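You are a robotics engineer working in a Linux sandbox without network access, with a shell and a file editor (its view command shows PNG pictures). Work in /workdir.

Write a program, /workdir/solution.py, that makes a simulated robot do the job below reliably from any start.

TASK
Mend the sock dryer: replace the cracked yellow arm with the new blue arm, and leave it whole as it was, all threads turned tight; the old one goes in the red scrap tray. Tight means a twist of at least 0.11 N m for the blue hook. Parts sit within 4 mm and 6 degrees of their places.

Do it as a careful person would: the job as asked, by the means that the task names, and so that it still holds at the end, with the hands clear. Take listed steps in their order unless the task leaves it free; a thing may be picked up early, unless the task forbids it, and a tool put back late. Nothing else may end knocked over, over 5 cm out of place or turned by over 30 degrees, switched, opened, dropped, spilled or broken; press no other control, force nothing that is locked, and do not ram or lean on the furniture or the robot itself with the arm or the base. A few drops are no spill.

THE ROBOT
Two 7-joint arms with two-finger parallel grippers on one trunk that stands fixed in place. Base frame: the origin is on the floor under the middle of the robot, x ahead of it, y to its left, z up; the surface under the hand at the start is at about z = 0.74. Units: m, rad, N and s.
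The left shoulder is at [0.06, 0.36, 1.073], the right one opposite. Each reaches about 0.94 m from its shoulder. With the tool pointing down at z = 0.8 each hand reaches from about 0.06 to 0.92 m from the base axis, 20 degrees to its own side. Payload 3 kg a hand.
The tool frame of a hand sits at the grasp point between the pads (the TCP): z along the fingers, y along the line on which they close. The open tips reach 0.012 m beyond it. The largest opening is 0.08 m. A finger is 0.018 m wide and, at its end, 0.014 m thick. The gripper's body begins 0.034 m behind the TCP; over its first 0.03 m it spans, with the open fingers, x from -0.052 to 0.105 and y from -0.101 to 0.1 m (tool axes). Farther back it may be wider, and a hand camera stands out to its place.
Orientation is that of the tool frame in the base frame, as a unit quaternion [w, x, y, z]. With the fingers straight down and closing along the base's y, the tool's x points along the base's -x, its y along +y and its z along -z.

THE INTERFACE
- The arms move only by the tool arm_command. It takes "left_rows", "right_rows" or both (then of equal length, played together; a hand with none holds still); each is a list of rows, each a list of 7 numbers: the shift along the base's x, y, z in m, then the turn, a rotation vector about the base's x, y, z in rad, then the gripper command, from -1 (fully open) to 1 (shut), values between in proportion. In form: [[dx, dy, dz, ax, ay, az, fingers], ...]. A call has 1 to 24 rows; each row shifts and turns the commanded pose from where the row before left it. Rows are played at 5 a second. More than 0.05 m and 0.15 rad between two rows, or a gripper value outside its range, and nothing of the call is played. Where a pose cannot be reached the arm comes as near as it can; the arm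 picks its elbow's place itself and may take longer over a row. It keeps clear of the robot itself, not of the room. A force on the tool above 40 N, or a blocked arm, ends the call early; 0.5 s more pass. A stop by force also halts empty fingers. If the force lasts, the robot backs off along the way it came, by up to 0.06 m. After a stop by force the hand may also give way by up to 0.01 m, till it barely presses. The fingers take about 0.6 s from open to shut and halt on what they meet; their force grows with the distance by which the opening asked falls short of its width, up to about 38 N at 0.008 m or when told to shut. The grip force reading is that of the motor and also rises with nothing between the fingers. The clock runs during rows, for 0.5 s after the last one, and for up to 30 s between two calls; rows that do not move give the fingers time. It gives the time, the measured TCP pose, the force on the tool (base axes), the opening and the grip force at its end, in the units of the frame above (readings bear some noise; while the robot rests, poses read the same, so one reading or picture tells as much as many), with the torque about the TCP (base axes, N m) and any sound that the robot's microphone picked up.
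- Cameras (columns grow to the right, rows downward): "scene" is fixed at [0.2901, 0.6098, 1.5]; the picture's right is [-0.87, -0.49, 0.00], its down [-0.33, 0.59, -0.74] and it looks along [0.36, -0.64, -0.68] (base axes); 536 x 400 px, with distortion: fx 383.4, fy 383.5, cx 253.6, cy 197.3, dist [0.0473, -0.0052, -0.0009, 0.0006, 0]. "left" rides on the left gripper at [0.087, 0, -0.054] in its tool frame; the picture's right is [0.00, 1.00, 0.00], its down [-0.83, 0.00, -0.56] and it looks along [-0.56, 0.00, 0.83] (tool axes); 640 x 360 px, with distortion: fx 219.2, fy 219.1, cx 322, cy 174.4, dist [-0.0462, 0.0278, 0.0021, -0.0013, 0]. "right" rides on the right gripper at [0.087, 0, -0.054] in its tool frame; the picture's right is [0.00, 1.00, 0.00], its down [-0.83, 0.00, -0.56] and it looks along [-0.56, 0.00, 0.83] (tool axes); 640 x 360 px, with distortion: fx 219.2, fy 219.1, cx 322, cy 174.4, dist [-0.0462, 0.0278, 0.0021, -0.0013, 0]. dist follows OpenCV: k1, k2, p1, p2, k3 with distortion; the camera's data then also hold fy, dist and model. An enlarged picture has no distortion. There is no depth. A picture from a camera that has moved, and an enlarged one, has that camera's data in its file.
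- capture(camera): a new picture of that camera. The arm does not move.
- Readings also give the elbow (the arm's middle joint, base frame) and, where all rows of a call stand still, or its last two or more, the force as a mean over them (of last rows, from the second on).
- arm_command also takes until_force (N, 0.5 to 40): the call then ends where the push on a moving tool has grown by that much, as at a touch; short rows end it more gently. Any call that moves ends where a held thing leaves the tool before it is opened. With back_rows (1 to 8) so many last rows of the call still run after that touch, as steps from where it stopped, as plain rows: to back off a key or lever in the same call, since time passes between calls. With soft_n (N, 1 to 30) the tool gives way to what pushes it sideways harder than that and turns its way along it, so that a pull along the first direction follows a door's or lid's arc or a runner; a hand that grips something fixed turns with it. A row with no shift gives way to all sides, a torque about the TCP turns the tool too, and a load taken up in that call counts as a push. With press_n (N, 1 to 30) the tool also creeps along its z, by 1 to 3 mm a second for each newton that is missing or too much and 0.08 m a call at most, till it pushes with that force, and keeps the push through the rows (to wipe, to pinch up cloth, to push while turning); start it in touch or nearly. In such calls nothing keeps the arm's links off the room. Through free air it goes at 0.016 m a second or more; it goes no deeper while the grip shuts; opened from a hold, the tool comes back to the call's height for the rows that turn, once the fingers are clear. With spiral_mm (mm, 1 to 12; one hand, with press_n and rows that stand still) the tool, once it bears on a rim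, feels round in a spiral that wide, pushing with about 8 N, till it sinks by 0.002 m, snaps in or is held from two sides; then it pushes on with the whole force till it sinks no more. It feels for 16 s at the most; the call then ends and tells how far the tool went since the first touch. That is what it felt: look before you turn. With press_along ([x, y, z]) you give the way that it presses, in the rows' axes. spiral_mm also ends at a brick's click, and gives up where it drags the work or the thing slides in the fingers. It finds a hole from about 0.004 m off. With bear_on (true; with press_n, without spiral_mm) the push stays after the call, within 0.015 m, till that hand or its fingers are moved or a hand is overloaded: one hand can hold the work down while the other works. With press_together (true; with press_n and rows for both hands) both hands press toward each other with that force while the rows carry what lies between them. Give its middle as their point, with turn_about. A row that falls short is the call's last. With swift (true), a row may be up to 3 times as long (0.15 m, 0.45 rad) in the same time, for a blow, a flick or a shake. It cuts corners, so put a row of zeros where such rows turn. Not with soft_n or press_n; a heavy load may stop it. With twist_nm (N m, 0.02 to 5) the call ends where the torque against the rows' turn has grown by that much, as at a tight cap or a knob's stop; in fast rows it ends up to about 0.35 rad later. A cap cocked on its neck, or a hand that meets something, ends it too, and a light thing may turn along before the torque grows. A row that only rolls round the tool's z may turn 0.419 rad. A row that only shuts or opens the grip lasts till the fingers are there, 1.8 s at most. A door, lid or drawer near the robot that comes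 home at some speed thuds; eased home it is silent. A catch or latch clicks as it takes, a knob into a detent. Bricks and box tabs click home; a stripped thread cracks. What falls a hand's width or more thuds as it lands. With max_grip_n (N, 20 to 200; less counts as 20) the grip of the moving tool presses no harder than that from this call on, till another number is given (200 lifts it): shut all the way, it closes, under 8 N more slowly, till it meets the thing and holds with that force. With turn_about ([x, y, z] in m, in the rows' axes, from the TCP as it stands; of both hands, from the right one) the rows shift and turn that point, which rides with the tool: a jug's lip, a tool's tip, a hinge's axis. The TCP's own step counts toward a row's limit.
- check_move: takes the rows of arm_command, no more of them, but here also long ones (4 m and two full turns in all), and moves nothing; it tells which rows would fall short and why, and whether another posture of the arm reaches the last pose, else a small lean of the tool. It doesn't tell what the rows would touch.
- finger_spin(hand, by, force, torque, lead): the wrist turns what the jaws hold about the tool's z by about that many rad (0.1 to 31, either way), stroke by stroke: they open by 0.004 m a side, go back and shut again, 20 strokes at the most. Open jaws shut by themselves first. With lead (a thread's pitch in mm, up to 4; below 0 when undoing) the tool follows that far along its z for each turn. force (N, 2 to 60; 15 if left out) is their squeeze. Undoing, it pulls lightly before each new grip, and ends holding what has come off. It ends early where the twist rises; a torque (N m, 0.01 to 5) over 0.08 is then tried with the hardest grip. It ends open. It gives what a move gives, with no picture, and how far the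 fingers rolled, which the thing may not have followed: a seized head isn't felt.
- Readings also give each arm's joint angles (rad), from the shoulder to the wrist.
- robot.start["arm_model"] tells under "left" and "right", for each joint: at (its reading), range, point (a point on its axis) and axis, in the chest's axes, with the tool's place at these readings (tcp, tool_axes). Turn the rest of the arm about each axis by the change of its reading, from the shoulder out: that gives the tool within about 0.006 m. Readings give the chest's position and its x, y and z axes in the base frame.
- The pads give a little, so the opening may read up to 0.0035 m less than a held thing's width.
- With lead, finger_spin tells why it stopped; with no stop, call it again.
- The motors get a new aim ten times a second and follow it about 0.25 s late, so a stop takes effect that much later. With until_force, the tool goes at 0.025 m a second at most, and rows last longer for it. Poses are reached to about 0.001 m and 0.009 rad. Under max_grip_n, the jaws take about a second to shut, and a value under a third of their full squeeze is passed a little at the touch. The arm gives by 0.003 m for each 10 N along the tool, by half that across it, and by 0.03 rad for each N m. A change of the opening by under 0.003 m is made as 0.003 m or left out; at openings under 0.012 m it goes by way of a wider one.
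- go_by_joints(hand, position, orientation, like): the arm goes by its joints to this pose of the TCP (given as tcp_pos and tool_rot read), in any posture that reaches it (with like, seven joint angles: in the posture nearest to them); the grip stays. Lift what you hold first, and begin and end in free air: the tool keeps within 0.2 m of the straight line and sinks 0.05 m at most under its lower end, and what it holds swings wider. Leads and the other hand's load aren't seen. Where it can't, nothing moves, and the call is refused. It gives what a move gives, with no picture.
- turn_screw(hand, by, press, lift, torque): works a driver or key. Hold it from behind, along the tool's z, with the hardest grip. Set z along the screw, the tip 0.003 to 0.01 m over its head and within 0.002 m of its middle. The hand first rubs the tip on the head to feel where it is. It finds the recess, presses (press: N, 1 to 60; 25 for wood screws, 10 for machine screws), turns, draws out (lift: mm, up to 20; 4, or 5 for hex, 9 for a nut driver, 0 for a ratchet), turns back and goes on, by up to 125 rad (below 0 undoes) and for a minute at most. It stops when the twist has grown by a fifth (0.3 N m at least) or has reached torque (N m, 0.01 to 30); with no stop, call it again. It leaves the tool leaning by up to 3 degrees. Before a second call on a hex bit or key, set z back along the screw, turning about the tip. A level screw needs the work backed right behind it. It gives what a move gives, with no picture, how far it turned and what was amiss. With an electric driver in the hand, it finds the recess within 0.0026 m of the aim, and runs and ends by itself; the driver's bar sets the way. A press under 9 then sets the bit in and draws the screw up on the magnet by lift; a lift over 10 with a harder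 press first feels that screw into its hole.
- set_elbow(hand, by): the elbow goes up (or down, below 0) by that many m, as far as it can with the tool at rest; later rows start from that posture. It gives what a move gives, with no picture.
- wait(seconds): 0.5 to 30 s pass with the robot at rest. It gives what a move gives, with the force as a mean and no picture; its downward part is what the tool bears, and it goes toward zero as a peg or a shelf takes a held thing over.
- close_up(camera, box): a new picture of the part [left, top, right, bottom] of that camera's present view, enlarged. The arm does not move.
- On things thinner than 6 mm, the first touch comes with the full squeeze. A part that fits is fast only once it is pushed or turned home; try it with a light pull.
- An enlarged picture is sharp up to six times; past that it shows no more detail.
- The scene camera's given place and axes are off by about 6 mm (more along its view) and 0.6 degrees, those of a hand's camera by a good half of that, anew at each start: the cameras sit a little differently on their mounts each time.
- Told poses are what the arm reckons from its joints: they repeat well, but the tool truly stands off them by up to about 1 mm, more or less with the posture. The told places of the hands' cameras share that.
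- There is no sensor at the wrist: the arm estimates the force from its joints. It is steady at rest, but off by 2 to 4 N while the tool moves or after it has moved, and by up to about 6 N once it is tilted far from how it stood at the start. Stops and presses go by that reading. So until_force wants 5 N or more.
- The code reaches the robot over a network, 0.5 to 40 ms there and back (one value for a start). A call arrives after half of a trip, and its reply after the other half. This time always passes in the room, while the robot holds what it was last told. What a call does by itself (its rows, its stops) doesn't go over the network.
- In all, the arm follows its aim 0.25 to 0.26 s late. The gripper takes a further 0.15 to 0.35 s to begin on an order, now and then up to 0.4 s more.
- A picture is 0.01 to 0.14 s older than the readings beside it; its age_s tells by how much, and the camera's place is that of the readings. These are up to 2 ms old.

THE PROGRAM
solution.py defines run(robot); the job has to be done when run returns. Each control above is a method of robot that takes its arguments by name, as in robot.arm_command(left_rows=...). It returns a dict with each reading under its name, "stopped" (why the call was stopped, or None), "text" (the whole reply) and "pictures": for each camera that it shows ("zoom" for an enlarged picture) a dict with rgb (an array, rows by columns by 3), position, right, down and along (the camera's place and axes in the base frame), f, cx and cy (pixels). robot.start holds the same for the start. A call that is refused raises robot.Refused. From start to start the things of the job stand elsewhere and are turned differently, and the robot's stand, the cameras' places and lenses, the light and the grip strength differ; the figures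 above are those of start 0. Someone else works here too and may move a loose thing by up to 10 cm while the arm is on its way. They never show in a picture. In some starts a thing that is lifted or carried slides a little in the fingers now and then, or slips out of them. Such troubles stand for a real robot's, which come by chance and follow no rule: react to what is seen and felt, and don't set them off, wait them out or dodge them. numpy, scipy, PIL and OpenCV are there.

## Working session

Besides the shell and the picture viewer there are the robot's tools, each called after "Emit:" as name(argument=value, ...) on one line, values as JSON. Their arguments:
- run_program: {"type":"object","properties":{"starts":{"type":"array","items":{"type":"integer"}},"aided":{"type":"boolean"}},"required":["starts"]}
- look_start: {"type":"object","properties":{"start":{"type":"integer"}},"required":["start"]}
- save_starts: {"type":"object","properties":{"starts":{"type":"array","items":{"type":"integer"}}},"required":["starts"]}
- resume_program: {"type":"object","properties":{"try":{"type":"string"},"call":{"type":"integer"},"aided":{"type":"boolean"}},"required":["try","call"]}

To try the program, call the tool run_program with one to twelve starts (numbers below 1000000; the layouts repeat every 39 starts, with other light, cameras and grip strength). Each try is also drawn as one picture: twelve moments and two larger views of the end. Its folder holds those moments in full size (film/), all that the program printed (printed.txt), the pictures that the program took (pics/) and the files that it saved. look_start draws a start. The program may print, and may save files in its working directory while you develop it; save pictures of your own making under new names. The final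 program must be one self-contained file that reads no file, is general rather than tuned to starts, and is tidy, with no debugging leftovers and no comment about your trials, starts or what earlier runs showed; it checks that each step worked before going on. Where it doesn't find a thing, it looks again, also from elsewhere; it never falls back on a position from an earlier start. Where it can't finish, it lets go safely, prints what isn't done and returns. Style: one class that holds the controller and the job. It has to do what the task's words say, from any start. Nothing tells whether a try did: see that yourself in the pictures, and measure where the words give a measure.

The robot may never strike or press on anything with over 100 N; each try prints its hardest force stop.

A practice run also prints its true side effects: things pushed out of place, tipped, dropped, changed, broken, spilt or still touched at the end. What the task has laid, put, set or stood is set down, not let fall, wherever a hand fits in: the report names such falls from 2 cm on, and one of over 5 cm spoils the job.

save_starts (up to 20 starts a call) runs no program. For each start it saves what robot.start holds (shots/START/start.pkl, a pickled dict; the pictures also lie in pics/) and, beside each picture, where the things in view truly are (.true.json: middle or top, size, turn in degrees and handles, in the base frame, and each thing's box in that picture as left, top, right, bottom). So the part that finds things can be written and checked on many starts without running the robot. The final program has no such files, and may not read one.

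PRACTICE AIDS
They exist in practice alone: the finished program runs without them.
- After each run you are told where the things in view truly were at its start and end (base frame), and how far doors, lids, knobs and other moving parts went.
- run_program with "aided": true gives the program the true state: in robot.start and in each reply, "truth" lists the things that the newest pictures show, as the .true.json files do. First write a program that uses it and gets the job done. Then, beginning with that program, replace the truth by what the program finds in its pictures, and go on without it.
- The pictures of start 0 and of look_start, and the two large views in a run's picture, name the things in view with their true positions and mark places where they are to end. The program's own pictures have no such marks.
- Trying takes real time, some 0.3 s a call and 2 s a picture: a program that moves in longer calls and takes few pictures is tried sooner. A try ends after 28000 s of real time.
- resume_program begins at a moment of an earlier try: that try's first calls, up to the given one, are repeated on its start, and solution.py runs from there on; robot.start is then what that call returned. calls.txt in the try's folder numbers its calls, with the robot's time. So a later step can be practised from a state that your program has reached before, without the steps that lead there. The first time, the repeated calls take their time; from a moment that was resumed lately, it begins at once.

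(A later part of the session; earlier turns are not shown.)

```bash
cd /workdir && sed -n 1000,1430p src/main.py
```

```text
    # ------------------------------------------------------------------ room on the table

    def cells(self, points):
        """Map coordinates of points."""
        return (points[..., :2] - self.map_corner) / self.CELL

    def relief(self, hand, but=(), doubt=0.0):
        """A map of the heights of all on the table, save the things named; loose ones may be off by the doubt."""
        tops = np.full(self.bare.shape, self.table, np.float32)
        pieces = self.solids(hand, but)
        if doubt:
            spread = lathe([(doubt, 0)], 12)[:, None]
            pieces += [(apply(pose, np.vstack(self.pieces(name))) + spread).reshape(-1, 3)
                       for name, pose in self.pose.items() if self.is_aside(hand, name)]
        for piece in sorted(pieces, key=lambda piece: piece[:, 2].max()):
            corners = cv2.convexHull(self.cells(piece).round().astype(np.int32))
            cv2.fillConvexPoly(tops, corners, float(piece[:, 2].max()))
        return tops

    def gripper(self, opening):
        """Points that fill the gripper and its fingers, in the tool's frame."""
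        finger = np.vstack([lattice((-0.009, 0.009), (0, 0.014), (-0.01, 0.011), step=0.007),
                            lattice((-0.012, 0.012), (0.008, 0.03), (-0.03, -0.015))]) + (0, opening / 2, 0)
        return np.vstack([self.BODY, finger, finger * (1, -1, 1)])

    def fits(self, tool, opening, relief):
        """Whether the gripper is clear of the table and all on it at this pose."""
        points = apply(tool, self.gripper(opening))
        return (points[:, 2] > self.sample(relief, self.cells(points)) - 0.0005).all()

    def note_table(self, view):
        """Add what a wide picture shows to the map of bare table; returns the cells that it shows not to be bare."""
        held = [apply(pose, piece) for name, pose in self.everything().items() if self.holder(name)
                for piece in self.pieces(name)]
        hidden = cv2.dilate(self.shadow(view, self.in_the_way(view, held)), np.ones((15, 15), np.uint8))
        bare, seen = (self.from_above(view, image, self.table, self.map_corner, self.CELLS, self.CELL) > 0.5
                      for image in (self.mask(view, "table"), view["seen"] & ~hidden))
        bare = cv2.medianBlur(np.uint8(bare), 3) > 0
        self.bare += np.where(bare, 3, -1) * seen
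        return seen & ~bare

    def clearance(self, free):
        """How far the free cells of a map extend round each cell."""
        return cv2.distanceTransform(np.pad(np.uint8(free), 1), cv2.DIST_L2, 5)[1:-1, 1:-1] * self.CELL

    def free_place(self, hand, user):
        """Level axes on the table where this hand can put its thing down and the user can get at it."""
        name, in_hand = self.held[hand]
        footprint = np.vstack([apply(pose, filling(self.pieces(name))[::7]) for pose in self.rest(name, in_hand)])
        size = norm(footprint[:, :2], axis=1).max()
        places = self.map_corner + self.CELL * np.dstack(np.mgrid[:self.CELLS, :self.CELLS][::-1])
        hub = self.dryer[hand][:3, 3]
        way = norm(places - hub[:2], axis=2)
        stretches = np.array([norm(places - self.shoulder[either][:2], axis=2) for either in (hand, user)])
        handy = (stretches.min(0) > 0.35) & (stretches.max(0) < self.REACH - 0.015)
        for back, swing in ((0.3, 0.0), (0.2, 0.6), (0.2, -0.6)):
            relief = self.relief(hand)
            room = self.clearance(self.bare > 0)
            gap = self.clearance((relief < self.table + 0.002) & (way > self.STAR_RADIUS))
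            score = (np.minimum(room, size + 0.06) + 0.5 * np.minimum(gap, size + 0.07)
                     - 0.3 * way - np.maximum(stretches.max(0) - self.REACH + 0.08, 0))
            free, relief = np.minimum(room, gap), cv2.dilate(relief, np.ones((7, 7)))
            usable = handy & (free > 0.048)
            for place in places[usable][np.argsort(-score[usable])][::15]:
                choices = [frame(np.r_[place, self.table], (0, 0, yaw)) for yaw in np.arange(12) * np.pi / 6]
                choices = [axes for axes in choices if self.sample(free, self.cells(apply(axes, footprint))).min() > 0.006]
                choice = self.best_place(hand, name, in_hand, choices, relief)
                if choice is not None:
                    return choice
            self.travel(hand, self.viewpoint(hand, hub, 0.33, back, swing))
            self.note_table(self.look(hand))
        raise RuntimeError("there is no free place on the table")

    def rest(self, name, in_hand):
        """For a thing that is held like this: its poses, about the middle of its place, when it first bears and at last.

        An upright arm is tipped onto its side, and a lid that is upside down is turned over on its rim.
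        """
        if name == "lid" and in_hand[2, 2] > 0:
            x, y, _ = inv(in_hand)[:3, 3]
            return (frame((-0.04, 0, 0), (0, 1.43, 0)) @ frame((-0.04, 0, 0.005), (np.pi, 0, 0))
                    @ frame(turn=(0, 0, np.pi - np.arctan2(y, x))), np.eye(4))
        if name != "lid" and abs(in_hand[2, 1]) > 0.5:
            lying = frame(turn=(-np.sign(in_hand[2, 1]) * (1.74 if name == "hook" else np.pi / 2), 0, 0))
            tool = lying @ inv(in_hand)
            lean = np.arctan2(tool[2, 0], -tool[2, 2])
            lying = frame(turn=tool[:3, 1] * (np.clip(lean, -0.3, 0.6) - lean)) @ lying
            corners = apply(lying, np.vstack(self.pieces(name)))
            return (frame(np.r_[-middle_of([corners])[:2], -corners[:, 2].min()]) @ lying,) * 2
        if name.endswith("arm"):
            standing = frame((0.02, 0, 0), (0, -0.41, 0)) @ frame((-0.079, 0, 0.07))
            return frame((0, 0.045, 0)) @ standing, frame((0, 0.055, 0.005), (np.pi / 2, 0, 0)) @ standing
        return np.eye(4), np.eye(4)

    def best_place(self, hand, name, in_hand, places, relief):
        """Of these places, the one where the hand can set the thing down with its wrist least turned; or None."""
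        tool = self.rest(name, in_hand)[0] @ inv(in_hand)
        width = self.width[hand] if hand in self.held else 0.012
        for place in sorted(places, key=lambda place: abs(self.roll(hand, place @ tool))):
            if self.fits(raised(place @ tool, 0.008), width + 0.014, relief) and self.can_reach(hand, place @ tool):
                return place
        return None

    def tray_place(self, hand, in_hand):
        """Level axes on the tray's floor where the hand can put the old arm down, or None."""
        floor = raised(self.pose["tray"], self.TRAY_FLOOR)
        places = [frame(floor[:3, 3], (0, 0, heading(floor) + turn)) for turn in (0, np.pi)]
        return self.best_place(hand, "old arm", in_hand, places, self.relief(hand, ["old arm"]))

    # ------------------------------------------------------------------ grips

    def top_grips(self, name):
        """Grips from above on an upright part: (the tool's pose in the part's frame, width), the best first."""
        if name == "hook":
            return [(frame((x, 0, 0.075), (0, 0, turn)) @ self.DOWN, 0.008)
                    for x in (-0.011, 0.011) for turn in (0, np.pi)]
        if name == "lid":
            return [(frame((0, 0, 0.0195), (0, 0, turn)) @ self.DOWN, 0.032) for turn in np.arange(16) * np.pi / 8]
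        return [(frame((x, 0, -0.007), (0, 0, np.pi)) @ self.DOWN, 0.01)
                for x in ((0.052, 0.077, 0.114) if name == "new arm" else (0.114, 0.077))]

    def other_grips(self, name):
        """Grips for a part that has fallen: leaning ones, and those across its flat side; the best first.

        A lid that lies upside down is as wide as the jaws, so it is taken across a chord.
        """
        if name == "lid":
            chords = [frame(turn=(0, 0, turn)) @ frame((-0.019, 0, 0.001), (0, 0.6, 0))
                      for turn in np.arange(24) * np.pi / 12]
            return [(withdrawn(tool @ frame(turn=(0, lean, 0)), 0.003), width) for lean in (-0.3, 0.3, -0.6, 0.6)
                    for tool, width in self.top_grips(name)] + [(tool, 0.077) for tool in chords]
        if name == "hook":
            sites = [((0, 0.009), 0, 0.03), ((0, 0.0593), 0, 0.05), ((0, 0.0593), np.pi / 4, 0.05)]
            sites += [((0.021 * np.cos(a), 0.0593 + 0.021 * np.sin(a)), a, 0.008) for a in np.arange(5) * np.pi / 4]
        else:
            sites = [((0.0795, -0.055), 0, 0.012), ((0.144, -0.055), 0, 0.012), ((0.006, -0.027), 0, 0.012),
                     ((0.045, -0.006), np.pi / 2, 0.012), ((0.11, -0.006), np.pi / 2, 0.012)]
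        grips = []
        for lean in (0, -0.3, 0.3, -0.6, 0.6):
            for back in (0.0, 0.004, 0.007):
                for (x, z), slant, width in sites:
                    for across in (1, -1):
                        for along in (1, -1):
                            closing, way = along * np.array([np.cos(slant), 0, np.sin(slant)]), np.array([0, across, 0])
                            tool = frame((x, 0, z), np.c_[np.cross(closing, way), closing, way])
                            grips.append((withdrawn(tool @ frame(turn=(0, lean, 0)), back), width))
        return grips

    def second_grips(self, name, tool, width):
        """The grips from above that leave room for another hand, which holds the part with this grip."""
        first = cKDTree(apply(tool, self.gripper(width + 0.014)))
        return [grip for grip in self.top_grips(name) if name != "lid"
                and first.query(apply(grip[0], self.gripper(grip[1] + self.PLAY)))[0].min() > 0.008]

    def choose_grip(self, name, aim=lambda hand, in_hand: in_hand):
        """A hand and a grip for a part as it lies, or None if neither hand can get at it.

        aim(hand, in_hand) is None if that hand cannot bring the part to its destination when it holds it like
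        that. Failing a grip with which it can, one is chosen that allows a hand-over, and failing that any.
        """
        pose = self.pose[name]
        choices = []
        for hand in self.SIDE:
            relief = self.relief(hand, [name])
            for order, grips in enumerate((self.top_grips(name), self.other_grips(name))):
                for number, (offset, width) in enumerate(grips):
                    tool, rank = pose @ offset, number if order or name.endswith("arm") else 0
                    if tilt(tool @ self.DOWN) < 0.9 and all(
                            self.fits(withdrawn(tool, by), min(width + self.PLAY, 0.08), relief) for by in (0, 0.055)):
                        cost = self.stretch(hand, tool) + 0.03 * abs(self.roll(hand, tool))
                        choices.append(((order, rank // (1 + 31 * order), cost), hand, (offset, width)))
        choices.sort(key=lambda choice: choice[0])
        takers = [hand for hand in self.SIDE
                  if any(aim(hand, inv(offset)) is not None for offset, _ in self.top_grips(name))]
        tests = (lambda hand, grip: aim(hand, inv(grip[0])) is not None,
                 lambda hand, grip: self.other(hand) in takers and self.meeting(hand, name, *grip, aim),
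                 lambda hand, grip: self.meeting(hand, name, *grip, aim),
                 lambda hand, grip: True)
        for test in tests:
            for _, hand, grip in choices:
                if self.can_reach(hand, pose @ grip[0], withdrawn(pose @ grip[0], 0.055)) and test(hand, grip):
                    return hand, grip
        return None

    # ------------------------------------------------------------------ handling parts

    def pick_up(self, hand, name, grip):
        """Close the hand on a thing, after a last look at it from close by."""
        offset, width = grip
        pose = self.everything()[name]
        self.set_opening(hand, width + self.PLAY)
        self.travel(hand, withdrawn(pose @ offset, 0.055))
        if name == "lid" and self.on_stud(hand, pose):
            pose = frame(self.dryer[hand][:3, 3], pose[:3, :3])
        else:
            turn = 1e-4 if name == "lid" else 0.08
            seen, share = self.examine(hand, name, pose, (0.004, 0.004, 0.0007, 0.005, 0.005, turn))
            if self.is_match(name, share) and norm(apply(seen - pose, middle_of(self.pieces(name)))) < 0.015:
                pose = seen
            elif not (name.endswith("arm") and 0.2 < share < 0.55):    # from close by, an arm's sides mirror the table
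                raise RuntimeError(f"the {name} is not where it was")
        tips = apply(pose @ offset, self.gripper(width))[:, 2].min()
        tool = raised(pose @ offset, max(0.0, self.table + 0.0025 - tips))
        self.settle(hand, withdrawn(tool, 0.03))
        if self.feel(hand, tool) > 0.004 or not self.close_on(hand, name, pose, grip):
            self.move(hand, withdrawn(self.tool(hand), 0.055), 0.02)
            raise RuntimeError(f"the fingers missed the {name}")

    def close_on(self, hand, name, pose, grip):
        """Shut the fingers, which centre the thing between them; False if they do not hold it."""
        offset, width = grip
        self.set_opening(hand, width + 0.005)
        self.set_opening(hand, 0.071 if width > 0.071 else 0)    # a full squeeze would shoot the lid out of a chord grip
        if abs(self.opening(hand) - (width - 0.001)) > 0.004:
            self.set_opening(hand, width + self.PLAY)
            return False
        miss = inv(self.tool(hand)) @ pose @ offset
        self.held[hand] = (name, frame(miss[:3, 3] * (1, 0, 1), rotvec(miss) * (0, 1, 0)) @ inv(offset))
        self.width[hand] = self.opening(hand)
        self.pose.pop(name, None)
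        return True

    def draw_out(self, hand, height):
        """Lift the held thing straight off whatever it sits in or lies on."""
        if self.feel(hand, raised(self.tool(hand), height), 15) > 0.005:
            name = self.held[hand][0]
            self.let_go(hand)
            raise RuntimeError(f"the {name} does not come free")

    def draw_clear(self, hand):
        """Lift a thing just off the table, after sliding it out if it lies partly beneath the dryer's arms."""
        name, in_hand = self.held[hand]
        tool, relief = raised(self.tool(hand), 0.002), self.relief(hand)
        roof = cv2.dilate(relief, np.ones((3, 3))) > self.table + 0.06
        points = apply(tool @ in_hand, filling(self.pieces(name)))
        outward = np.arctan2(*(points.mean(0) - self.dryer[hand][:3, 3])[1::-1])
        for shift in sorted(lattice((0, 0.15), (-0.06, 0.06), (0, 0)), key=lambda row: norm(row * (1, 2, 0))):
            shift = frame(apply(frame(turn=(0, 0, outward)), shift))
            if (not self.sample(roof, self.cells(apply(shift, points))).any()
                    and self.fits(shift @ tool, self.width[hand], relief)):
                if shift[:3, 3].any():
                    self.feel(hand, shift @ tool)
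                break
        self.draw_out(hand, 0.015)

    def measure_grip(self, hand, looker=None):
        """See how the held thing sits between the fingers, in which it may have slid or swung."""
        tool, looker = self.tool(hand), looker or hand
        doubt = (0.003, 0.0005, 0.004, 0.005, 0.05, 0.005)
        for _ in range(4):
            name, in_hand = self.held[hand]
            pose, share = self.examine(looker, name, tool @ in_hand, doubt, tool)
            if share < 0.7:
                colour, pieces, _ = self.THINGS[name]
                view, others = self.look(looker), self.lookalikes(looker, name)
                fits = [self.refine([view], pieces, colour, tool @ frame((0, 0, slide), (0, swing, 0)) @ in_hand,
                                    (0.005, 0.002, 0.005, 0.15, 0.15, 0.15), tool, others)
                        for slide in (0, 0.008) for swing in np.linspace(-0.8, 0.8, 9)]
                other, better = self.examine(looker, name, max(fits, key=lambda fit: fit[1])[0], doubt, tool)
                if better > share + 0.08:
                    pose, share = other, better
            if self.is_match(name, share):
                self.held[hand] = (name, inv(tool) @ pose)
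            if norm(rotvec(self.held[hand][1] @ inv(in_hand))) < 0.025:
                return

    def holding(self, hand, pose):
        """The tool pose that puts the held thing at this pose."""
        return pose @ inv(self.held[hand][1])

    def let_go(self, hand):
        """Open the hand and take it back along its fingers."""
        self.check_grip(hand)
        self.forget(hand)
        self.set_opening(hand, self.width[hand] + 0.016)
        self.move(hand, withdrawn(self.tool(hand), 0.05), 0.02)

    def hover(self, hand, place):
        """Bring the held thing over the place where it is to be set down."""
        self.carry(hand, self.holding(hand, raised(place @ self.rest(*self.held[hand])[0], 0.06)))
        self.measure_grip(hand)

    def put_down(self, hand, place):
        """Lower the held thing until it bears at this place, and leave it there."""
        name, in_hand = self.held[hand]
        first, last = (place @ pose for pose in self.rest(name, in_hand))
        self.carry(hand, self.holding(hand, raised(first, 0.035)))
        if not 0.001 < self.feel(hand, self.holding(hand, raised(first, -0.008)), 5) < 0.022:
            raise RuntimeError(f"the {name} does not bear where it should")
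        if np.allclose(first, last):
            return self.let_go(hand)
        (self.turn_over if name == "lid" else self.tip_over)(hand, place)
        self.pose[name] = last

    def turn_over(self, hand, place):
        """Drag a lid that stands on its rim until it has swung past upright in the fingers, and let it go."""
        drag = np.r_[0.0015 * place[:3, 0], 0, 0, 0]
        self.lost.add(self.forget(hand))
        self.play(hand, [np.zeros(6)] * 3 + [drag] * 13, press_n=14, press_along=[0, 0, -1])
        self.set_opening(hand, 0.08)
        self.move(hand, withdrawn(self.tool(hand), 0.07), 0.006)

    def tip_over(self, hand, place):
        """Let an arm that stands on its tenon and inner peg down onto its side, leaning on a finger."""
        self.forget(hand)
        self.set_opening(hand, 0.028)
        start = inv(place) @ self.tool(hand)
        (x, y, radius), level = start[:3, 3], self.pointing_down((0, 0, 0), heading(start @ self.DOWN))
        path = [place @ frame((x, y + 0.009 - (radius + 0.008) * np.sin(angle), max(radius * np.cos(angle), 0.015)),
                              rotvec(start @ inv(level)) * max(0.0, 1 - angle / 0.8)) @ level
                for angle in np.radians(np.arange(4, 91, 4))]
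        self.follow(hand, path + [path[-1] @ frame((0, 0.001 * k, 0)) for k in range(1, 4)], until_force=12)
        self.move(hand, self.above(hand, self.tool(hand), 0.1), 0.015)

    def put_aside(self, hand, user):
        """Put the held thing on a free part of the table, within the user's reach."""
        for _ in range(4):
            place = self.free_place(hand, user)
            self.hover(hand, place)
            column, row = self.cells(place[:3, 3]).round().astype(int)
            patch = np.s_[row - 6:row + 7, column - 6:column + 7]
            if self.note_table(self.look(hand))[patch].mean() < 0.1:
                return self.put_down(hand, place)
            self.bare[patch] = -3
        raise RuntimeError(f"there is no place to put the {self.held[hand][0]}")

    def meeting(self, giver, name, first, width, aim):
        """For a part held with this grip: a pose in the air and a grip for the other hand to take it with; or None."""
        taker, relief = self.other(giver), self.relief(giver)
        at = (min(self.dryer[giver][0, 3] - 0.14, 0.58), 0, self.table + 0.26)
        for grip in sorted(self.second_grips(name, first, width), key=lambda grip: aim(taker, inv(grip[0])) is None):
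            a, b = first[:3, 2], grip[0][:3, 2]
            upright = Rotation.align_vectors([(0, 0, -1), (0, self.SIDE[taker], 0)], [a + b, a - b])[0].as_matrix()
            for yaw, lean in sorted(lattice((-0.9, 0.9), (-0.3, 0.3), step=0.3), key=norm):
                pose = frame(at, (0, 0, yaw)) @ frame(turn=(lean, 0, 0)) @ frame(turn=upright) @ frame(-grip[0][:3, 3])
                tools = {giver: pose @ first, taker: pose @ grip[0]}
                if all(self.fits(tool, 0.08, relief) and self.can_reach(hand, tool, withdrawn(tool, 0.12))
                       for hand, tool in tools.items()):
                    return pose, grip
        return None

    def hand_over(self, giver, aim):
        """Pass a part that is held by its side to the other hand, which takes it by its top; False if it cannot."""
        taker, name = self.other(giver), self.held[giver][0]
        self.measure_grip(giver)
        meeting = self.meeting(giver, name, inv(self.held[giver][1]), self.width[giver], aim)
        if meeting is None:
            return False
        pose, grip = meeting
        self.travel(giver, self.holding(giver, pose))
        self.measure_grip(giver)
        self.travel(taker, withdrawn(self.everything()[name] @ grip[0], 0.12))
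        self.measure_grip(giver, taker)
        self.pick_up(taker, name, grip)
        self.let_go(giver)
        self.move(giver, withdrawn(self.tool(giver), 0.07))
        return True

    def fetch(self, name, aim, user):
        """Get a part into a hand that can bring it to its destination (see choose_grip); returns the hand."""
        for _ in range(8):
            hand = self.holder(name)
            if hand is None:
                choice = self.choose_grip(name, aim)
                if choice is None:
                    self.rake_out(name)
                    continue
                hand, grip = choice
                self.work_with(hand)
                self.pick_up(hand, name, grip)
                if self.tool(hand)[2, 3] < self.table + 0.05:
                    self.draw_clear(hand)
                elif name != "hook" or not self.on_stud(hand, self.everything()[name]):
                    self.draw_out(hand, 0.045)
            self.work_with(hand)
            if aim(hand, self.held[hand][1]) is not None:
                return hand
            if not self.hand_over(hand, aim):
                self.put_aside(hand, user)
                self.locate(user, name)
        raise RuntimeError(f"the {name} could not be taken the right way")

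    def fetch_for(self, name, seat):
        """Get a part into a hand that can lower it into its seat, which is given in the dryer's frame."""
        def aim(hand, in_hand):
            tool = self.dryer[hand] @ seat @ inv(in_hand)
            return tool if tilt(tool @ self.DOWN) < 0.35 and self.can_reach(hand, tool, raised(tool, 0.06)) else None

        return self.fetch(name, aim, self.hub_hand())

    def line_up(self, hand, seat, height):
        """Bring the held part to this height over its seat, which is given in the dryer's frame."""
        def tool(dryer, lift):
            return self.holding(hand, raised(dryer @ seat, height + lift))

        self.carry(hand, tool(self.dryer[hand], 0.018))
        self.measure_grip(hand)
        self.move(hand, tool(self.dryer[hand], 0.012), 0.02)
        self.settle(hand, tool(self.measure_dryer(hand), 0), self.held[hand][1][:3, 3])

    def height_over(self, hand, seat):
        return (self.tool(hand) @ self.held[hand][1])[2, 3] - (self.dryer[hand] @ seat)[2, 3]

    def find_socket(self, hand):
        """Dip the new arm's tenon into the slot a little too far out, and slide it to the slot's inner end."""
        seat = self.slot()
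        for aside in (0, 0.0008, -0.0008):
            self.line_up(hand, seat @ frame((0.003, aside, 0)), 0.044)
            self.feel(hand, raised(self.tool(hand), 0.032 - self.height_over(hand, seat)), 5, 0.0015)
            self.measure_grip(hand)
            if self.height_over(hand, seat) < 0.035:
                self.go(hand, frame(-0.006 * self.dryer[hand][:3, 0]) @ self.tool(hand), 0.0005, until_force=5)
                return
            self.draw_out(hand, 0.02)
        raise RuntimeError("the new arm's tenon missed its slot")

    def work_in(self, hand):
        """Lower the tenon into its socket. It binds if it rubs the slot's inner end, and catches if it is far off."""
        seat, outward, start = self.slot(), self.dryer[hand][:3, 0], self.tool(hand)
        gap = 0.0004
        for _ in range(10):
            nudge = gap + (start - self.tool(hand))[:3, 3] @ outward
            self.play(hand, [np.r_[nudge * outward + (0, 0, 0.0003), 0, 0, 0], np.zeros(6)])
            before = self.height_over(hand, seat)
            self.go(hand, raised(self.tool(hand), -before - 0.003), 0.003, until_force=6)
            self.check_grip(hand)
            height = self.height_over(hand, seat)
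            if height < 0.003:
                self.feel(hand, raised(self.tool(hand), -height - 0.003), 8)
                return
            if abs(height - self.TENON_DEPTH) < 0.003:
```

```bash
cd /workdir && sed -n 1430,1850p src/main.py
```

```text
            if abs(height - self.TENON_DEPTH) < 0.003:
                gap -= 0.0006
            elif before - height < 0.002:
                gap += 0.0003
        self.draw_out(hand, start[2, 3] + 0.02 - self.tool(hand)[2, 3])
        raise RuntimeError("the new arm did not go into its seat")

    def let_down(self, hand, seat):
        """Lower the lid or the hook onto the stud, feeling for it if need be; if it stops short, lift it again."""
        name, start = self.held[hand][0], self.tool(hand)[2, 3]
        self.feel(hand, raised(self.tool(hand), -self.height_over(hand, seat) - 0.003), 6)
        if self.height_over(hand, seat) > 0.003:
            self.play(hand, [np.zeros(6)] * 6, press_n=8, spiral_mm=3)
            self.check_grip(hand)
        if self.height_over(hand, seat) > 0.003:
            self.draw_out(hand, start + 0.02 - self.tool(hand)[2, 3])
            raise RuntimeError(f"the {name} did not go into its seat")

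    # ------------------------------------------------------------------ raking

    def clear_cells(self, relief, points):
        """The map cells to which points, given about the origin, can be shifted without meeting anything."""
        clear, tops = np.ones(relief.shape, bool), np.ceil((relief - self.table) / 0.002 - 0.01) * 0.002
        for top in np.unique(tops)[1:]:
            footprint = np.zeros((121, 121), np.float32)
            columns, rows = (points[points[:, 2] < self.table + top, :2] / self.CELL + 60).round().astype(int).T
            footprint[rows, columns] = 1
            clear &= cv2.filter2D(np.float32(tops == top), -1, footprint) < 0.5
        return clear

    def pushed(self, hand, name, level, pusher, tracks):
        """How a part slides when a round pusher of this radius follows each track at this level.

        Yields, step by step, the part's middle and turn for each track, and whether it is jammed.
        """
        points = apply(self.pose[name], filling(self.pieces(name)))
        middle = points[:, :2].mean(0)
        inertia = points[:, :2].var(0).sum()
        columns, rows = ((points[points[:, 2] > level, :2] - middle) * 1000 + 170).round().astype(int).T
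        empty = np.ones((341, 341), bool)
        empty[rows, columns] = False
        nearness = cv2.GaussianBlur(np.maximum(0.06 - ndimage.distance_transform_edt(empty) / 1000, 0), (0, 0), 1)
        uphill = np.gradient(nearness, axis=1) + 1j * np.gradient(nearness, axis=0)
        place, turn = np.full(len(tracks), complex(*middle)), np.zeros(len(tracks))

        def contact(disc, radius):
            local = (disc - place) * np.exp(-1j * turn)
            pixels = np.c_[local.real, local.imag] * 1000 + 170
            way = self.sample(uphill, pixels)
            return np.maximum(self.sample(nearness, pixels) + radius - 0.06, 0), way / (abs(way) + 1e-9), local

        dryer = self.dryer[hand]
        posts = [(complex(*apply(dryer, peg.mean(0))[:2]), 0.006) for peg in self.sound_arms(self.PEGS[1::2])]
        posts = [post for post in posts + [(complex(*dryer[:2, 3]), 0.042)] if contact(*post)[0][0] < 0.002]
        for at in tracks.T:
            for disc in [(at, pusher)] + posts:
                depth, way, local = contact(*disc)
                lever = (local.conj() * way).imag
                slide = depth / (1 + lever ** 2 / inertia)
                place, turn = place + slide * way * np.exp(1j * turn), turn + slide * lever / inertia
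            yield np.c_[place.real, place.imag], turn, contact(at, pusher)[0] > 0.004

    def plan_stroke(self, hand, rake, in_hand, name):
        """The straight stroke of an upright rake that best brings a part into the open, or None.

        Returns the rake's poses at its two ends and the pose at which the part is expected.
        """
        pose, hub = self.pose[name], self.dryer[hand][:2, 3]
        level = self.table + (0.01 if name == "lid" and tilt(pose) < 0.2 else 0.004)
        tip, radius = self.RAKES[rake]
        yaws = np.arange(24) * np.pi / 12
        stances = [frame((0, 0, level), (0, 0, yaw)) @ frame(-np.array(tip)) for yaw in yaws]
        body = np.vstack([filling(self.pieces(rake)), apply(inv(in_hand), self.gripper(0.01))])
        reliefs = self.relief(hand, [rake]), self.relief(hand, [rake, name])
        lands, passes = (np.array([self.clear_cells(relief, apply(stance, body)) for stance in stances])
                         for relief in reliefs)
        middle = apply(pose, filling(self.pieces(name)))[:, :2].mean(0)
        for number, stance in enumerate(stances):
            lands[number] &= self.can_reach(hand, frame(np.r_[middle, 0]) @ stance @ inv(in_hand))
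        size = 21 if name.endswith("arm") else 12
        starts = self.cells(middle).round() + lattice((-size, size), (-size, size), step=1)
        ways = np.exp(1j * np.arange(16) * np.pi / 8)
        tracks = (starts @ (1, 1j))[:, None, None] + ways[:, None] * np.arange(50) * 0.6
        columns, rows = tracks.real.round().astype(int), tracks.imag.round().astype(int)
        lengths = np.array([(np.cumprod(free[rows, columns], axis=2) * land[rows[..., :1], columns[..., :1]]).sum(2)
                            for land, free in zip(lands, passes)]).reshape(len(yaws), -1)
        tracks = tracks.reshape(-1, 50) * self.CELL + complex(*self.map_corner)
        gap = self.clearance(reliefs[1] < self.table + 0.002)
        room = self.clearance(cv2.morphologyEx(np.uint8(self.bare > 0), cv2.MORPH_CLOSE, np.ones((41, 41))))

        def worth(places):
            cells = self.cells(places)
            return (np.minimum(self.sample(gap, cells), 0.11) + 0.4 * np.minimum(norm(places - hub, axis=-1), 0.21)
                    - 3 * np.maximum(0.055 - self.sample(room, cells), 0))

        going, longest = np.ones(len(tracks), bool), lengths.max(0)
        gains, ends = np.zeros(len(tracks)), np.zeros((len(tracks), 4))
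        for step, (places, turns, jammed) in enumerate(self.pushed(hand, name, level, radius, tracks)):
            going &= ~jammed & (step < longest)
            gain = worth(places) - worth(middle) - 0.0001 * step
            better = going & (gain > gains)
            gains[better], ends[better] = gain[better], np.c_[places, turns, np.full(len(turns), step)][better]
        near = ndimage.uniform_filter(gains.reshape(2 * size + 1, 2 * size + 1, -1), (3, 3, 1)).ravel()
        for best in np.argsort(-np.minimum(gains, 2 * near) - 2 * near)[:200]:
            *place, turn, step = ends[best]
            for number in np.argsort(-lengths[:, best], kind="stable")[:3]:
                stroke = [frame((at.real, at.imag, 0)) @ stances[number] for at in tracks[best, [0, int(step)]]]
                tools = [end @ inv(in_hand) for end in stroke]
                if (gains[best] > 0.012 and lengths[number, best] > step
                        and self.can_reach(hand, *tools, raised(tools[0], 0.1))):
                    return *stroke, frame((*place, 0), (0, 0, turn)) @ frame((*-middle, 0)) @ pose
        return None

    def draw_rake(self, hand, name):
        """Make one stroke with the held rake; False if there is none that would help."""
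        stroke = self.plan_stroke(hand, *self.held[hand], name)
        if stroke is None:
            return False
        start, end, expected = stroke
        self.carry(hand, self.holding(hand, raised(start, 0.1)))
        self.measure_grip(hand)
        self.settle(hand, self.holding(hand, raised(start, 0.09)))
        short = self.feel(hand, self.holding(hand, start), 6)
        if short < 0.006:
            self.feel(hand, self.holding(hand, raised(end, short)), 7)
            self.pose[name] = expected
        self.draw_out(hand, 0.09)
        return True

    def rake_out(self, name):
        """Draw a part that no hand can get at from under the dryer, with the hook or the old arm for a rake."""
        hub = self.dryer[self.hub_hand()]
        rakes = [rake for rake in self.RAKES
                 if rake != name and norm((self.pose[rake] - hub)[:2, 3]) > 0.1 and self.choose_grip(rake)]
        hands = sorted(self.SIDE, key=lambda hand: self.stretch(hand, self.pose[name]))
        rake, raker = next(((rake, hand) for rake in rakes for hand in hands
                            if self.plan_stroke(hand, rake, inv(self.top_grips(rake)[0][0]), name)), (None, None))
        if rake is None:
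            raise LookupError(f"neither hand can get at the {name}")
        try:
            self.locate(self.nearest_hand(self.pose[rake]), rake)
            self.fetch(rake, lambda hand, in_hand: in_hand if hand == raker and in_hand[2, 2] < -0.9 else None, raker)
            for _ in range(6):
                if not self.draw_rake(raker, name):
                    break
                self.locate(raker, name)
                if self.choose_grip(name):
                    break
        except RuntimeError as trouble:
            print(f"Trouble: {trouble}.")
        self.bring(rake, *((self.take_off, self.is_aside) if rake == "hook" else (self.scrap, self.is_scrapped)))
        self.locate(raker, name)

    # ------------------------------------------------------------------ the thread

    def on_stud(self, hand, pose):
        """Whether the lid or the hook, at this pose, is on the hub's stud."""
        place = (inv(self.dryer[hand]) @ pose)[:3, 3]
        return norm(place[:2]) < 0.006 and -0.008 < place[2] < 0.03 and tilt(pose) < 0.3

    def turn_hook(self, hand, angle, rate, **options):
        """Turn the held hook about the stud, rising or sinking with its thread."""
        axis, start = frame(self.dryer[hand][:3, 3]), self.tool(hand)
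        turns = np.linspace(0, angle, int(np.ceil(abs(angle) / rate)) + 1)[1:]
        stopped = self.follow(hand, [axis @ frame((0, 0, self.PITCH * turn / (2 * np.pi)), (0, 0, turn))
                                     @ inv(axis) @ start for turn in turns], **options)
        self.undone += self.roll(hand, self.tool(hand)) - self.roll(hand, start)
        self.check_grip(hand)
        return stopped

    def stroke(self, hand, way):
        """The size of the next stroke in this direction: up to a quarter turn past the wrist's middle."""
        return min(np.pi, np.pi / 2 - way * self.roll(hand, self.tool(hand)))

    def regrip(self, hand, swing):
        """Open wide, swing the hand by this angle and grip the hook on the stud again."""
        self.forget(hand)
        self.set_opening(hand, 0.08)
        lift = self.LID_HEIGHT + self.PITCH * max(self.undone, 0) / (2 * np.pi)
        hook = self.pose["hook"] = frame(apply(self.dryer[hand], (0, 0, lift)), (0, 0, heading(self.pose["hook"])))
        to_axis = np.r_[hook[:2, 3] - self.tool(hand)[:2, 3], 0, 0, 0, 0]
        if self.play(hand, [to_axis, np.zeros(6)] + [np.array([0, 0, 0, 0, 0, swing / 8])] * 8):
            raise RuntimeError("the fingers touched the hook")
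        grip = min(self.top_grips("hook"), key=lambda grip: norm((hook @ grip[0] - self.tool(hand))[:3, :3]))
        self.move(hand, hook @ grip[0])
        if not self.close_on(hand, "hook", hook, grip):
            raise RuntimeError("the fingers missed the hook")

    def is_fast(self, hand):
        """Try the held hook with a light pull."""
        before = self.tool(hand)[2, 3]
        self.play(hand, [np.array([0, 0, 0.0015, 0, 0, 0])] * 2)
        self.check_grip(hand)
        if self.tool(hand)[2, 3] - before > 0.0011:
            return False
        self.play(hand, [np.array([0, 0, -0.0015, 0, 0, 0])] * 2)
        return True

    def unscrew(self, hand):
        """Turn the held hook until it comes off."""
        self.tight = False
        for _ in range(30):
            if self.stroke(hand, 1) > 0.2 and self.turn_hook(hand, self.stroke(hand, 1), 0.14):
                self.let_go(hand)
                raise RuntimeError("the hook could not be turned")
            if not self.is_fast(hand):
                self.draw_out(hand, 0.02)
                self.thread = max(self.thread, self.undone)
                return
            self.regrip(hand, -np.pi)
        raise LookupError("the hook does not come off")

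    def start_thread(self, hand):
        """Press the hook lightly on the stud and turn it until the thread holds it."""
        self.undone = self.thread - np.pi / 2
        if self.stroke(hand, -1) < 1.2:
            self.regrip(hand, np.pi)
        self.turn_hook(hand, -self.stroke(hand, -1), 0.14, press_n=4)
        if not self.is_fast(hand):
            self.draw_out(hand, 0.02)
            raise RuntimeError("the hook's thread did not take")

    def twist(self, hand, readings):
        """The torque about the vertical that the resting hand bears, as a mean of so many readings."""
        total = 0.0
        for _ in range(readings):
            self.play(hand, [np.zeros(6)])
            total += self.now[hand + "_moment"][2]
        return total / readings

    def is_pried(self, hand, by=0.0015):
        """Whether the hook levers the jaws apart, which takes about twice the twist that is asked for."""
        return self.opening(hand) > self.width[hand] + by

    def tighten(self, hand):
        """Creep on until the hook is tight and, if that takes little more, faces as it did; False if it is loose."""
        twists = []
        for step in range(20):
            twists.append(self.twist(hand, 1))
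            twist, pried = np.mean(twists[-3:]), self.is_pried(hand)
            ahead = heading(inv(self.dryer[hand] @ self.hook_seat) @ self.everything()["hook"])
            if pried or twist > 0.8 or (step > 1 and twist > 0.5 and not 0.0 < ahead < 0.5):
                twist = self.twist(hand, 4)
                self.forget(hand)
                self.set_opening(hand, 0.03)
                self.tight = twist - self.twist(hand, 4) > (0.11 if pried else 0.25)
                self.move(hand, withdrawn(self.tool(hand), 0.05), 0.02)
                return True
            if step >= 7 and np.mean(twists[-5:]) < 0.2 and not self.is_pried(hand, 0.0003):
                break
            self.turn_hook(hand, -0.035, 0.02)
        return False

    def screw_on(self, hand):
        """Turn the held hook down its thread until it is tight, and let it go."""
        for _ in range(40):
            if self.stroke(hand, -1) < 0.2:
                self.regrip(hand, np.pi)
            swift = min(self.undone - 1.2 * np.pi, self.stroke(hand, -1))
            if swift > 0.1:
                stopped = self.turn_hook(hand, -swift, 0.14, twist_nm=0.5)
            else:
                stopped = self.turn_hook(hand, -self.stroke(hand, -1), 0.07, twist_nm=0.3)
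            if (stopped or self.is_pried(hand) or self.now[hand + "_moment"][2] > 0.45) and self.tighten(hand):
                return
            if self.undone < -4 * np.pi:
                break
        self.let_go(hand)
        raise RuntimeError("the hook does not come tight")

    # ------------------------------------------------------------------ the job

    def hub_hand(self):
        return self.nearest_hand(self.dryer["left"])

    def is_aside(self, hand, name):
        """Whether a part is down on the table."""
        return apply(self.pose[name], np.vstack(self.pieces(name)))[:, 2].min() < self.table + 0.02

    def is_scrapped(self, hand, name):
        """Whether the old arm lies within the tray's rim."""
        self.locate(hand, "tray")
        corners = apply(inv(self.pose["tray"]) @ self.pose[name], np.vstack(self.pieces(name)))
        return (np.abs(corners) < (0.111, 0.073, 0.03)).all()

    def seat(self, name):
        """Where a part belongs, in the dryer's frame."""
        return {"new arm": self.slot(0, self.ARM_SAG), "lid": np.eye(4), "hook": self.hook_seat}[name]

    def is_fitted(self, hand, name):
        """Whether a close look shows a part in its seat, and the hook has been turned tight."""
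        seat = self.dryer[hand] @ self.seat(name)
        if name != "new arm":
            seat = frame(seat[:3, 3], (0, 0, heading(self.pose[name])))
        corners = np.vstack(self.THINGS[name][1])
        if norm(apply(seat, corners) - apply(self.pose[name], corners), axis=1).max() > 0.012:
            return False
        pose, share = self.examine(hand, name, seat, (0.002, 0.002, 0.002, 0.01, 0.01, 0.03 if name != "lid" else 1e-4))
        if not self.is_match(name, share) or norm(apply(seat, corners) - apply(pose, corners), axis=1).mean() > 0.0035:
            return False
        self.pose[name] = seat
        return name != "hook" or self.tight

    def take_off(self, name):
        """Take the hook or the lid off the dryer and stand it on the table."""
        def aim(hand, in_hand):
            pose = self.everything()[name]
            return pose if hand == self.hub_hand() or not self.on_stud(hand, pose) else None

        hand = self.fetch(name, aim, self.hub_hand())
        pose = self.everything()[name]
        if name == "hook" and self.on_stud(hand, pose):
            if self.hook_seat is None:
                self.hook_seat = frame((0, 0, self.LID_HEIGHT), (0, 0, heading(inv(self.dryer[hand]) @ pose)))
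            self.unscrew(hand)
        self.put_aside(hand, self.hub_hand())

    def scrap(self, name):
        """Lay the old arm in the tray, after a last look at where that stands."""
        hand = self.fetch(name, self.tray_place, self.nearest_hand(self.pose["tray"]))
        for _ in range(3):
            place = self.tray_place(hand, self.held[hand][1])
            if place is None:
                break
            self.hover(hand, place)
            before = self.pose["tray"]
            seen, share = self.glance(hand, "tray", before)
            if not self.is_match("tray", share):
                self.locate(hand, "tray")
                continue
            self.pose["tray"] = self.grounded(hand, "tray", seen)
            if norm(seen[:2, 3] - before[:2, 3]) < 0.008:
                return self.put_down(hand, place)
        raise RuntimeError("the hand did not get over the tray")

    def fit_arm(self, name):
        """Let the new arm into its slot."""
        hand = self.fetch_for(name, self.slot())
        self.find_socket(hand)
        self.work_in(hand)
        self.let_go(hand)

    def fit_lid(self, name):
        """Let the lid down over the stud."""
        hand = self.fetch_for(name, self.seat(name))
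        self.line_up(hand, self.seat(name), 0.043)
        self.let_down(hand, self.seat(name))
        self.let_go(hand)

    def fit_hook(self, name):
        """Screw the hook on, starting it so that it will face as it did when it is tight."""
        seat = self.seat(name) @ frame((0, 0, 0.005), (0, 0, 0.35))
        hand = self.hub_hand()
        if name in self.pose and self.on_stud(hand, self.pose[name]):
            hand = self.fetch(name, lambda taker, _: seat if taker == hand else None, hand)
            if self.is_fast(hand):
                return self.screw_on(hand)
            self.draw_out(hand, 0.02)
        hand = self.fetch_for(name, seat)
        self.line_up(hand, seat, 0.02)
        self.let_down(hand, seat)
        self.start_thread(hand)
        self.screw_on(hand)

    def bring(self, name, action, is_done):
        """Repeat an action on a part until a fresh look shows that it has worked."""
        for turn in range(8):
            try:
                if not self.holder(name):
                    hand = self.hub_hand() if name in ("hook", "lid") else self.nearest_hand(self.pose[name])
                    self.locate(hand, name)
                    if is_done(hand, name):
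                        return
                if turn < 7:
                    action(name)
            except (RuntimeError, self.robot.Refused) as trouble:
                print(f"Trouble: {trouble}.")
        raise LookupError(f"too much went wrong with the {name}")

    def withdraw(self):
        """Put down whatever is held, if need be right where it is, and take both hands clear."""
        def set_down(hand):
            if self.feel(hand, raised(self.tool(hand), self.table - self.tool(hand)[2, 3]), 6) > 0.003:
                self.let_go(hand)

        for hand in sorted(self.SIDE, key=lambda hand: hand in self.held):
            for action in (lambda hand: self.put_aside(hand, hand), set_down, self.park):
                try:
                    if hand in self.held or action == self.park:
                        action(hand)
                except (RuntimeError, self.robot.Refused) as trouble:
                    print(f"Trouble in taking the {hand} hand clear: {trouble}.")

    def run(self):
        steps = [("take off the hook", "hook", self.take_off, self.is_aside),
                 ("take off the lid", "lid", self.take_off, self.is_aside),
                 ("scrap the old arm", "old arm", self.scrap, self.is_scrapped),
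                 ("fit the new arm", "new arm", self.fit_arm, self.is_fitted),
                 ("put the lid back", "lid", self.fit_lid, self.is_fitted),
                 ("screw the hook tight", "hook", self.fit_hook, self.is_fitted)]
        try:
            self.survey()
            for hand in sorted(self.SIDE, key=lambda hand: hand == self.hub_hand()):
                self.calibrate(hand)
            while steps:
                self.bring(*steps[0][1:])
                steps.pop(0)
            print("The dryer is mended and the old arm is in the tray.")
        except (RuntimeError, LookupError, self.robot.Refused) as trouble:
            print(f"Giving up: {trouble}. Not done: {', '.join(step[0] for step in steps)}.")
        self.withdraw()


def run(robot):
    DryerRepair(robot).run()
```

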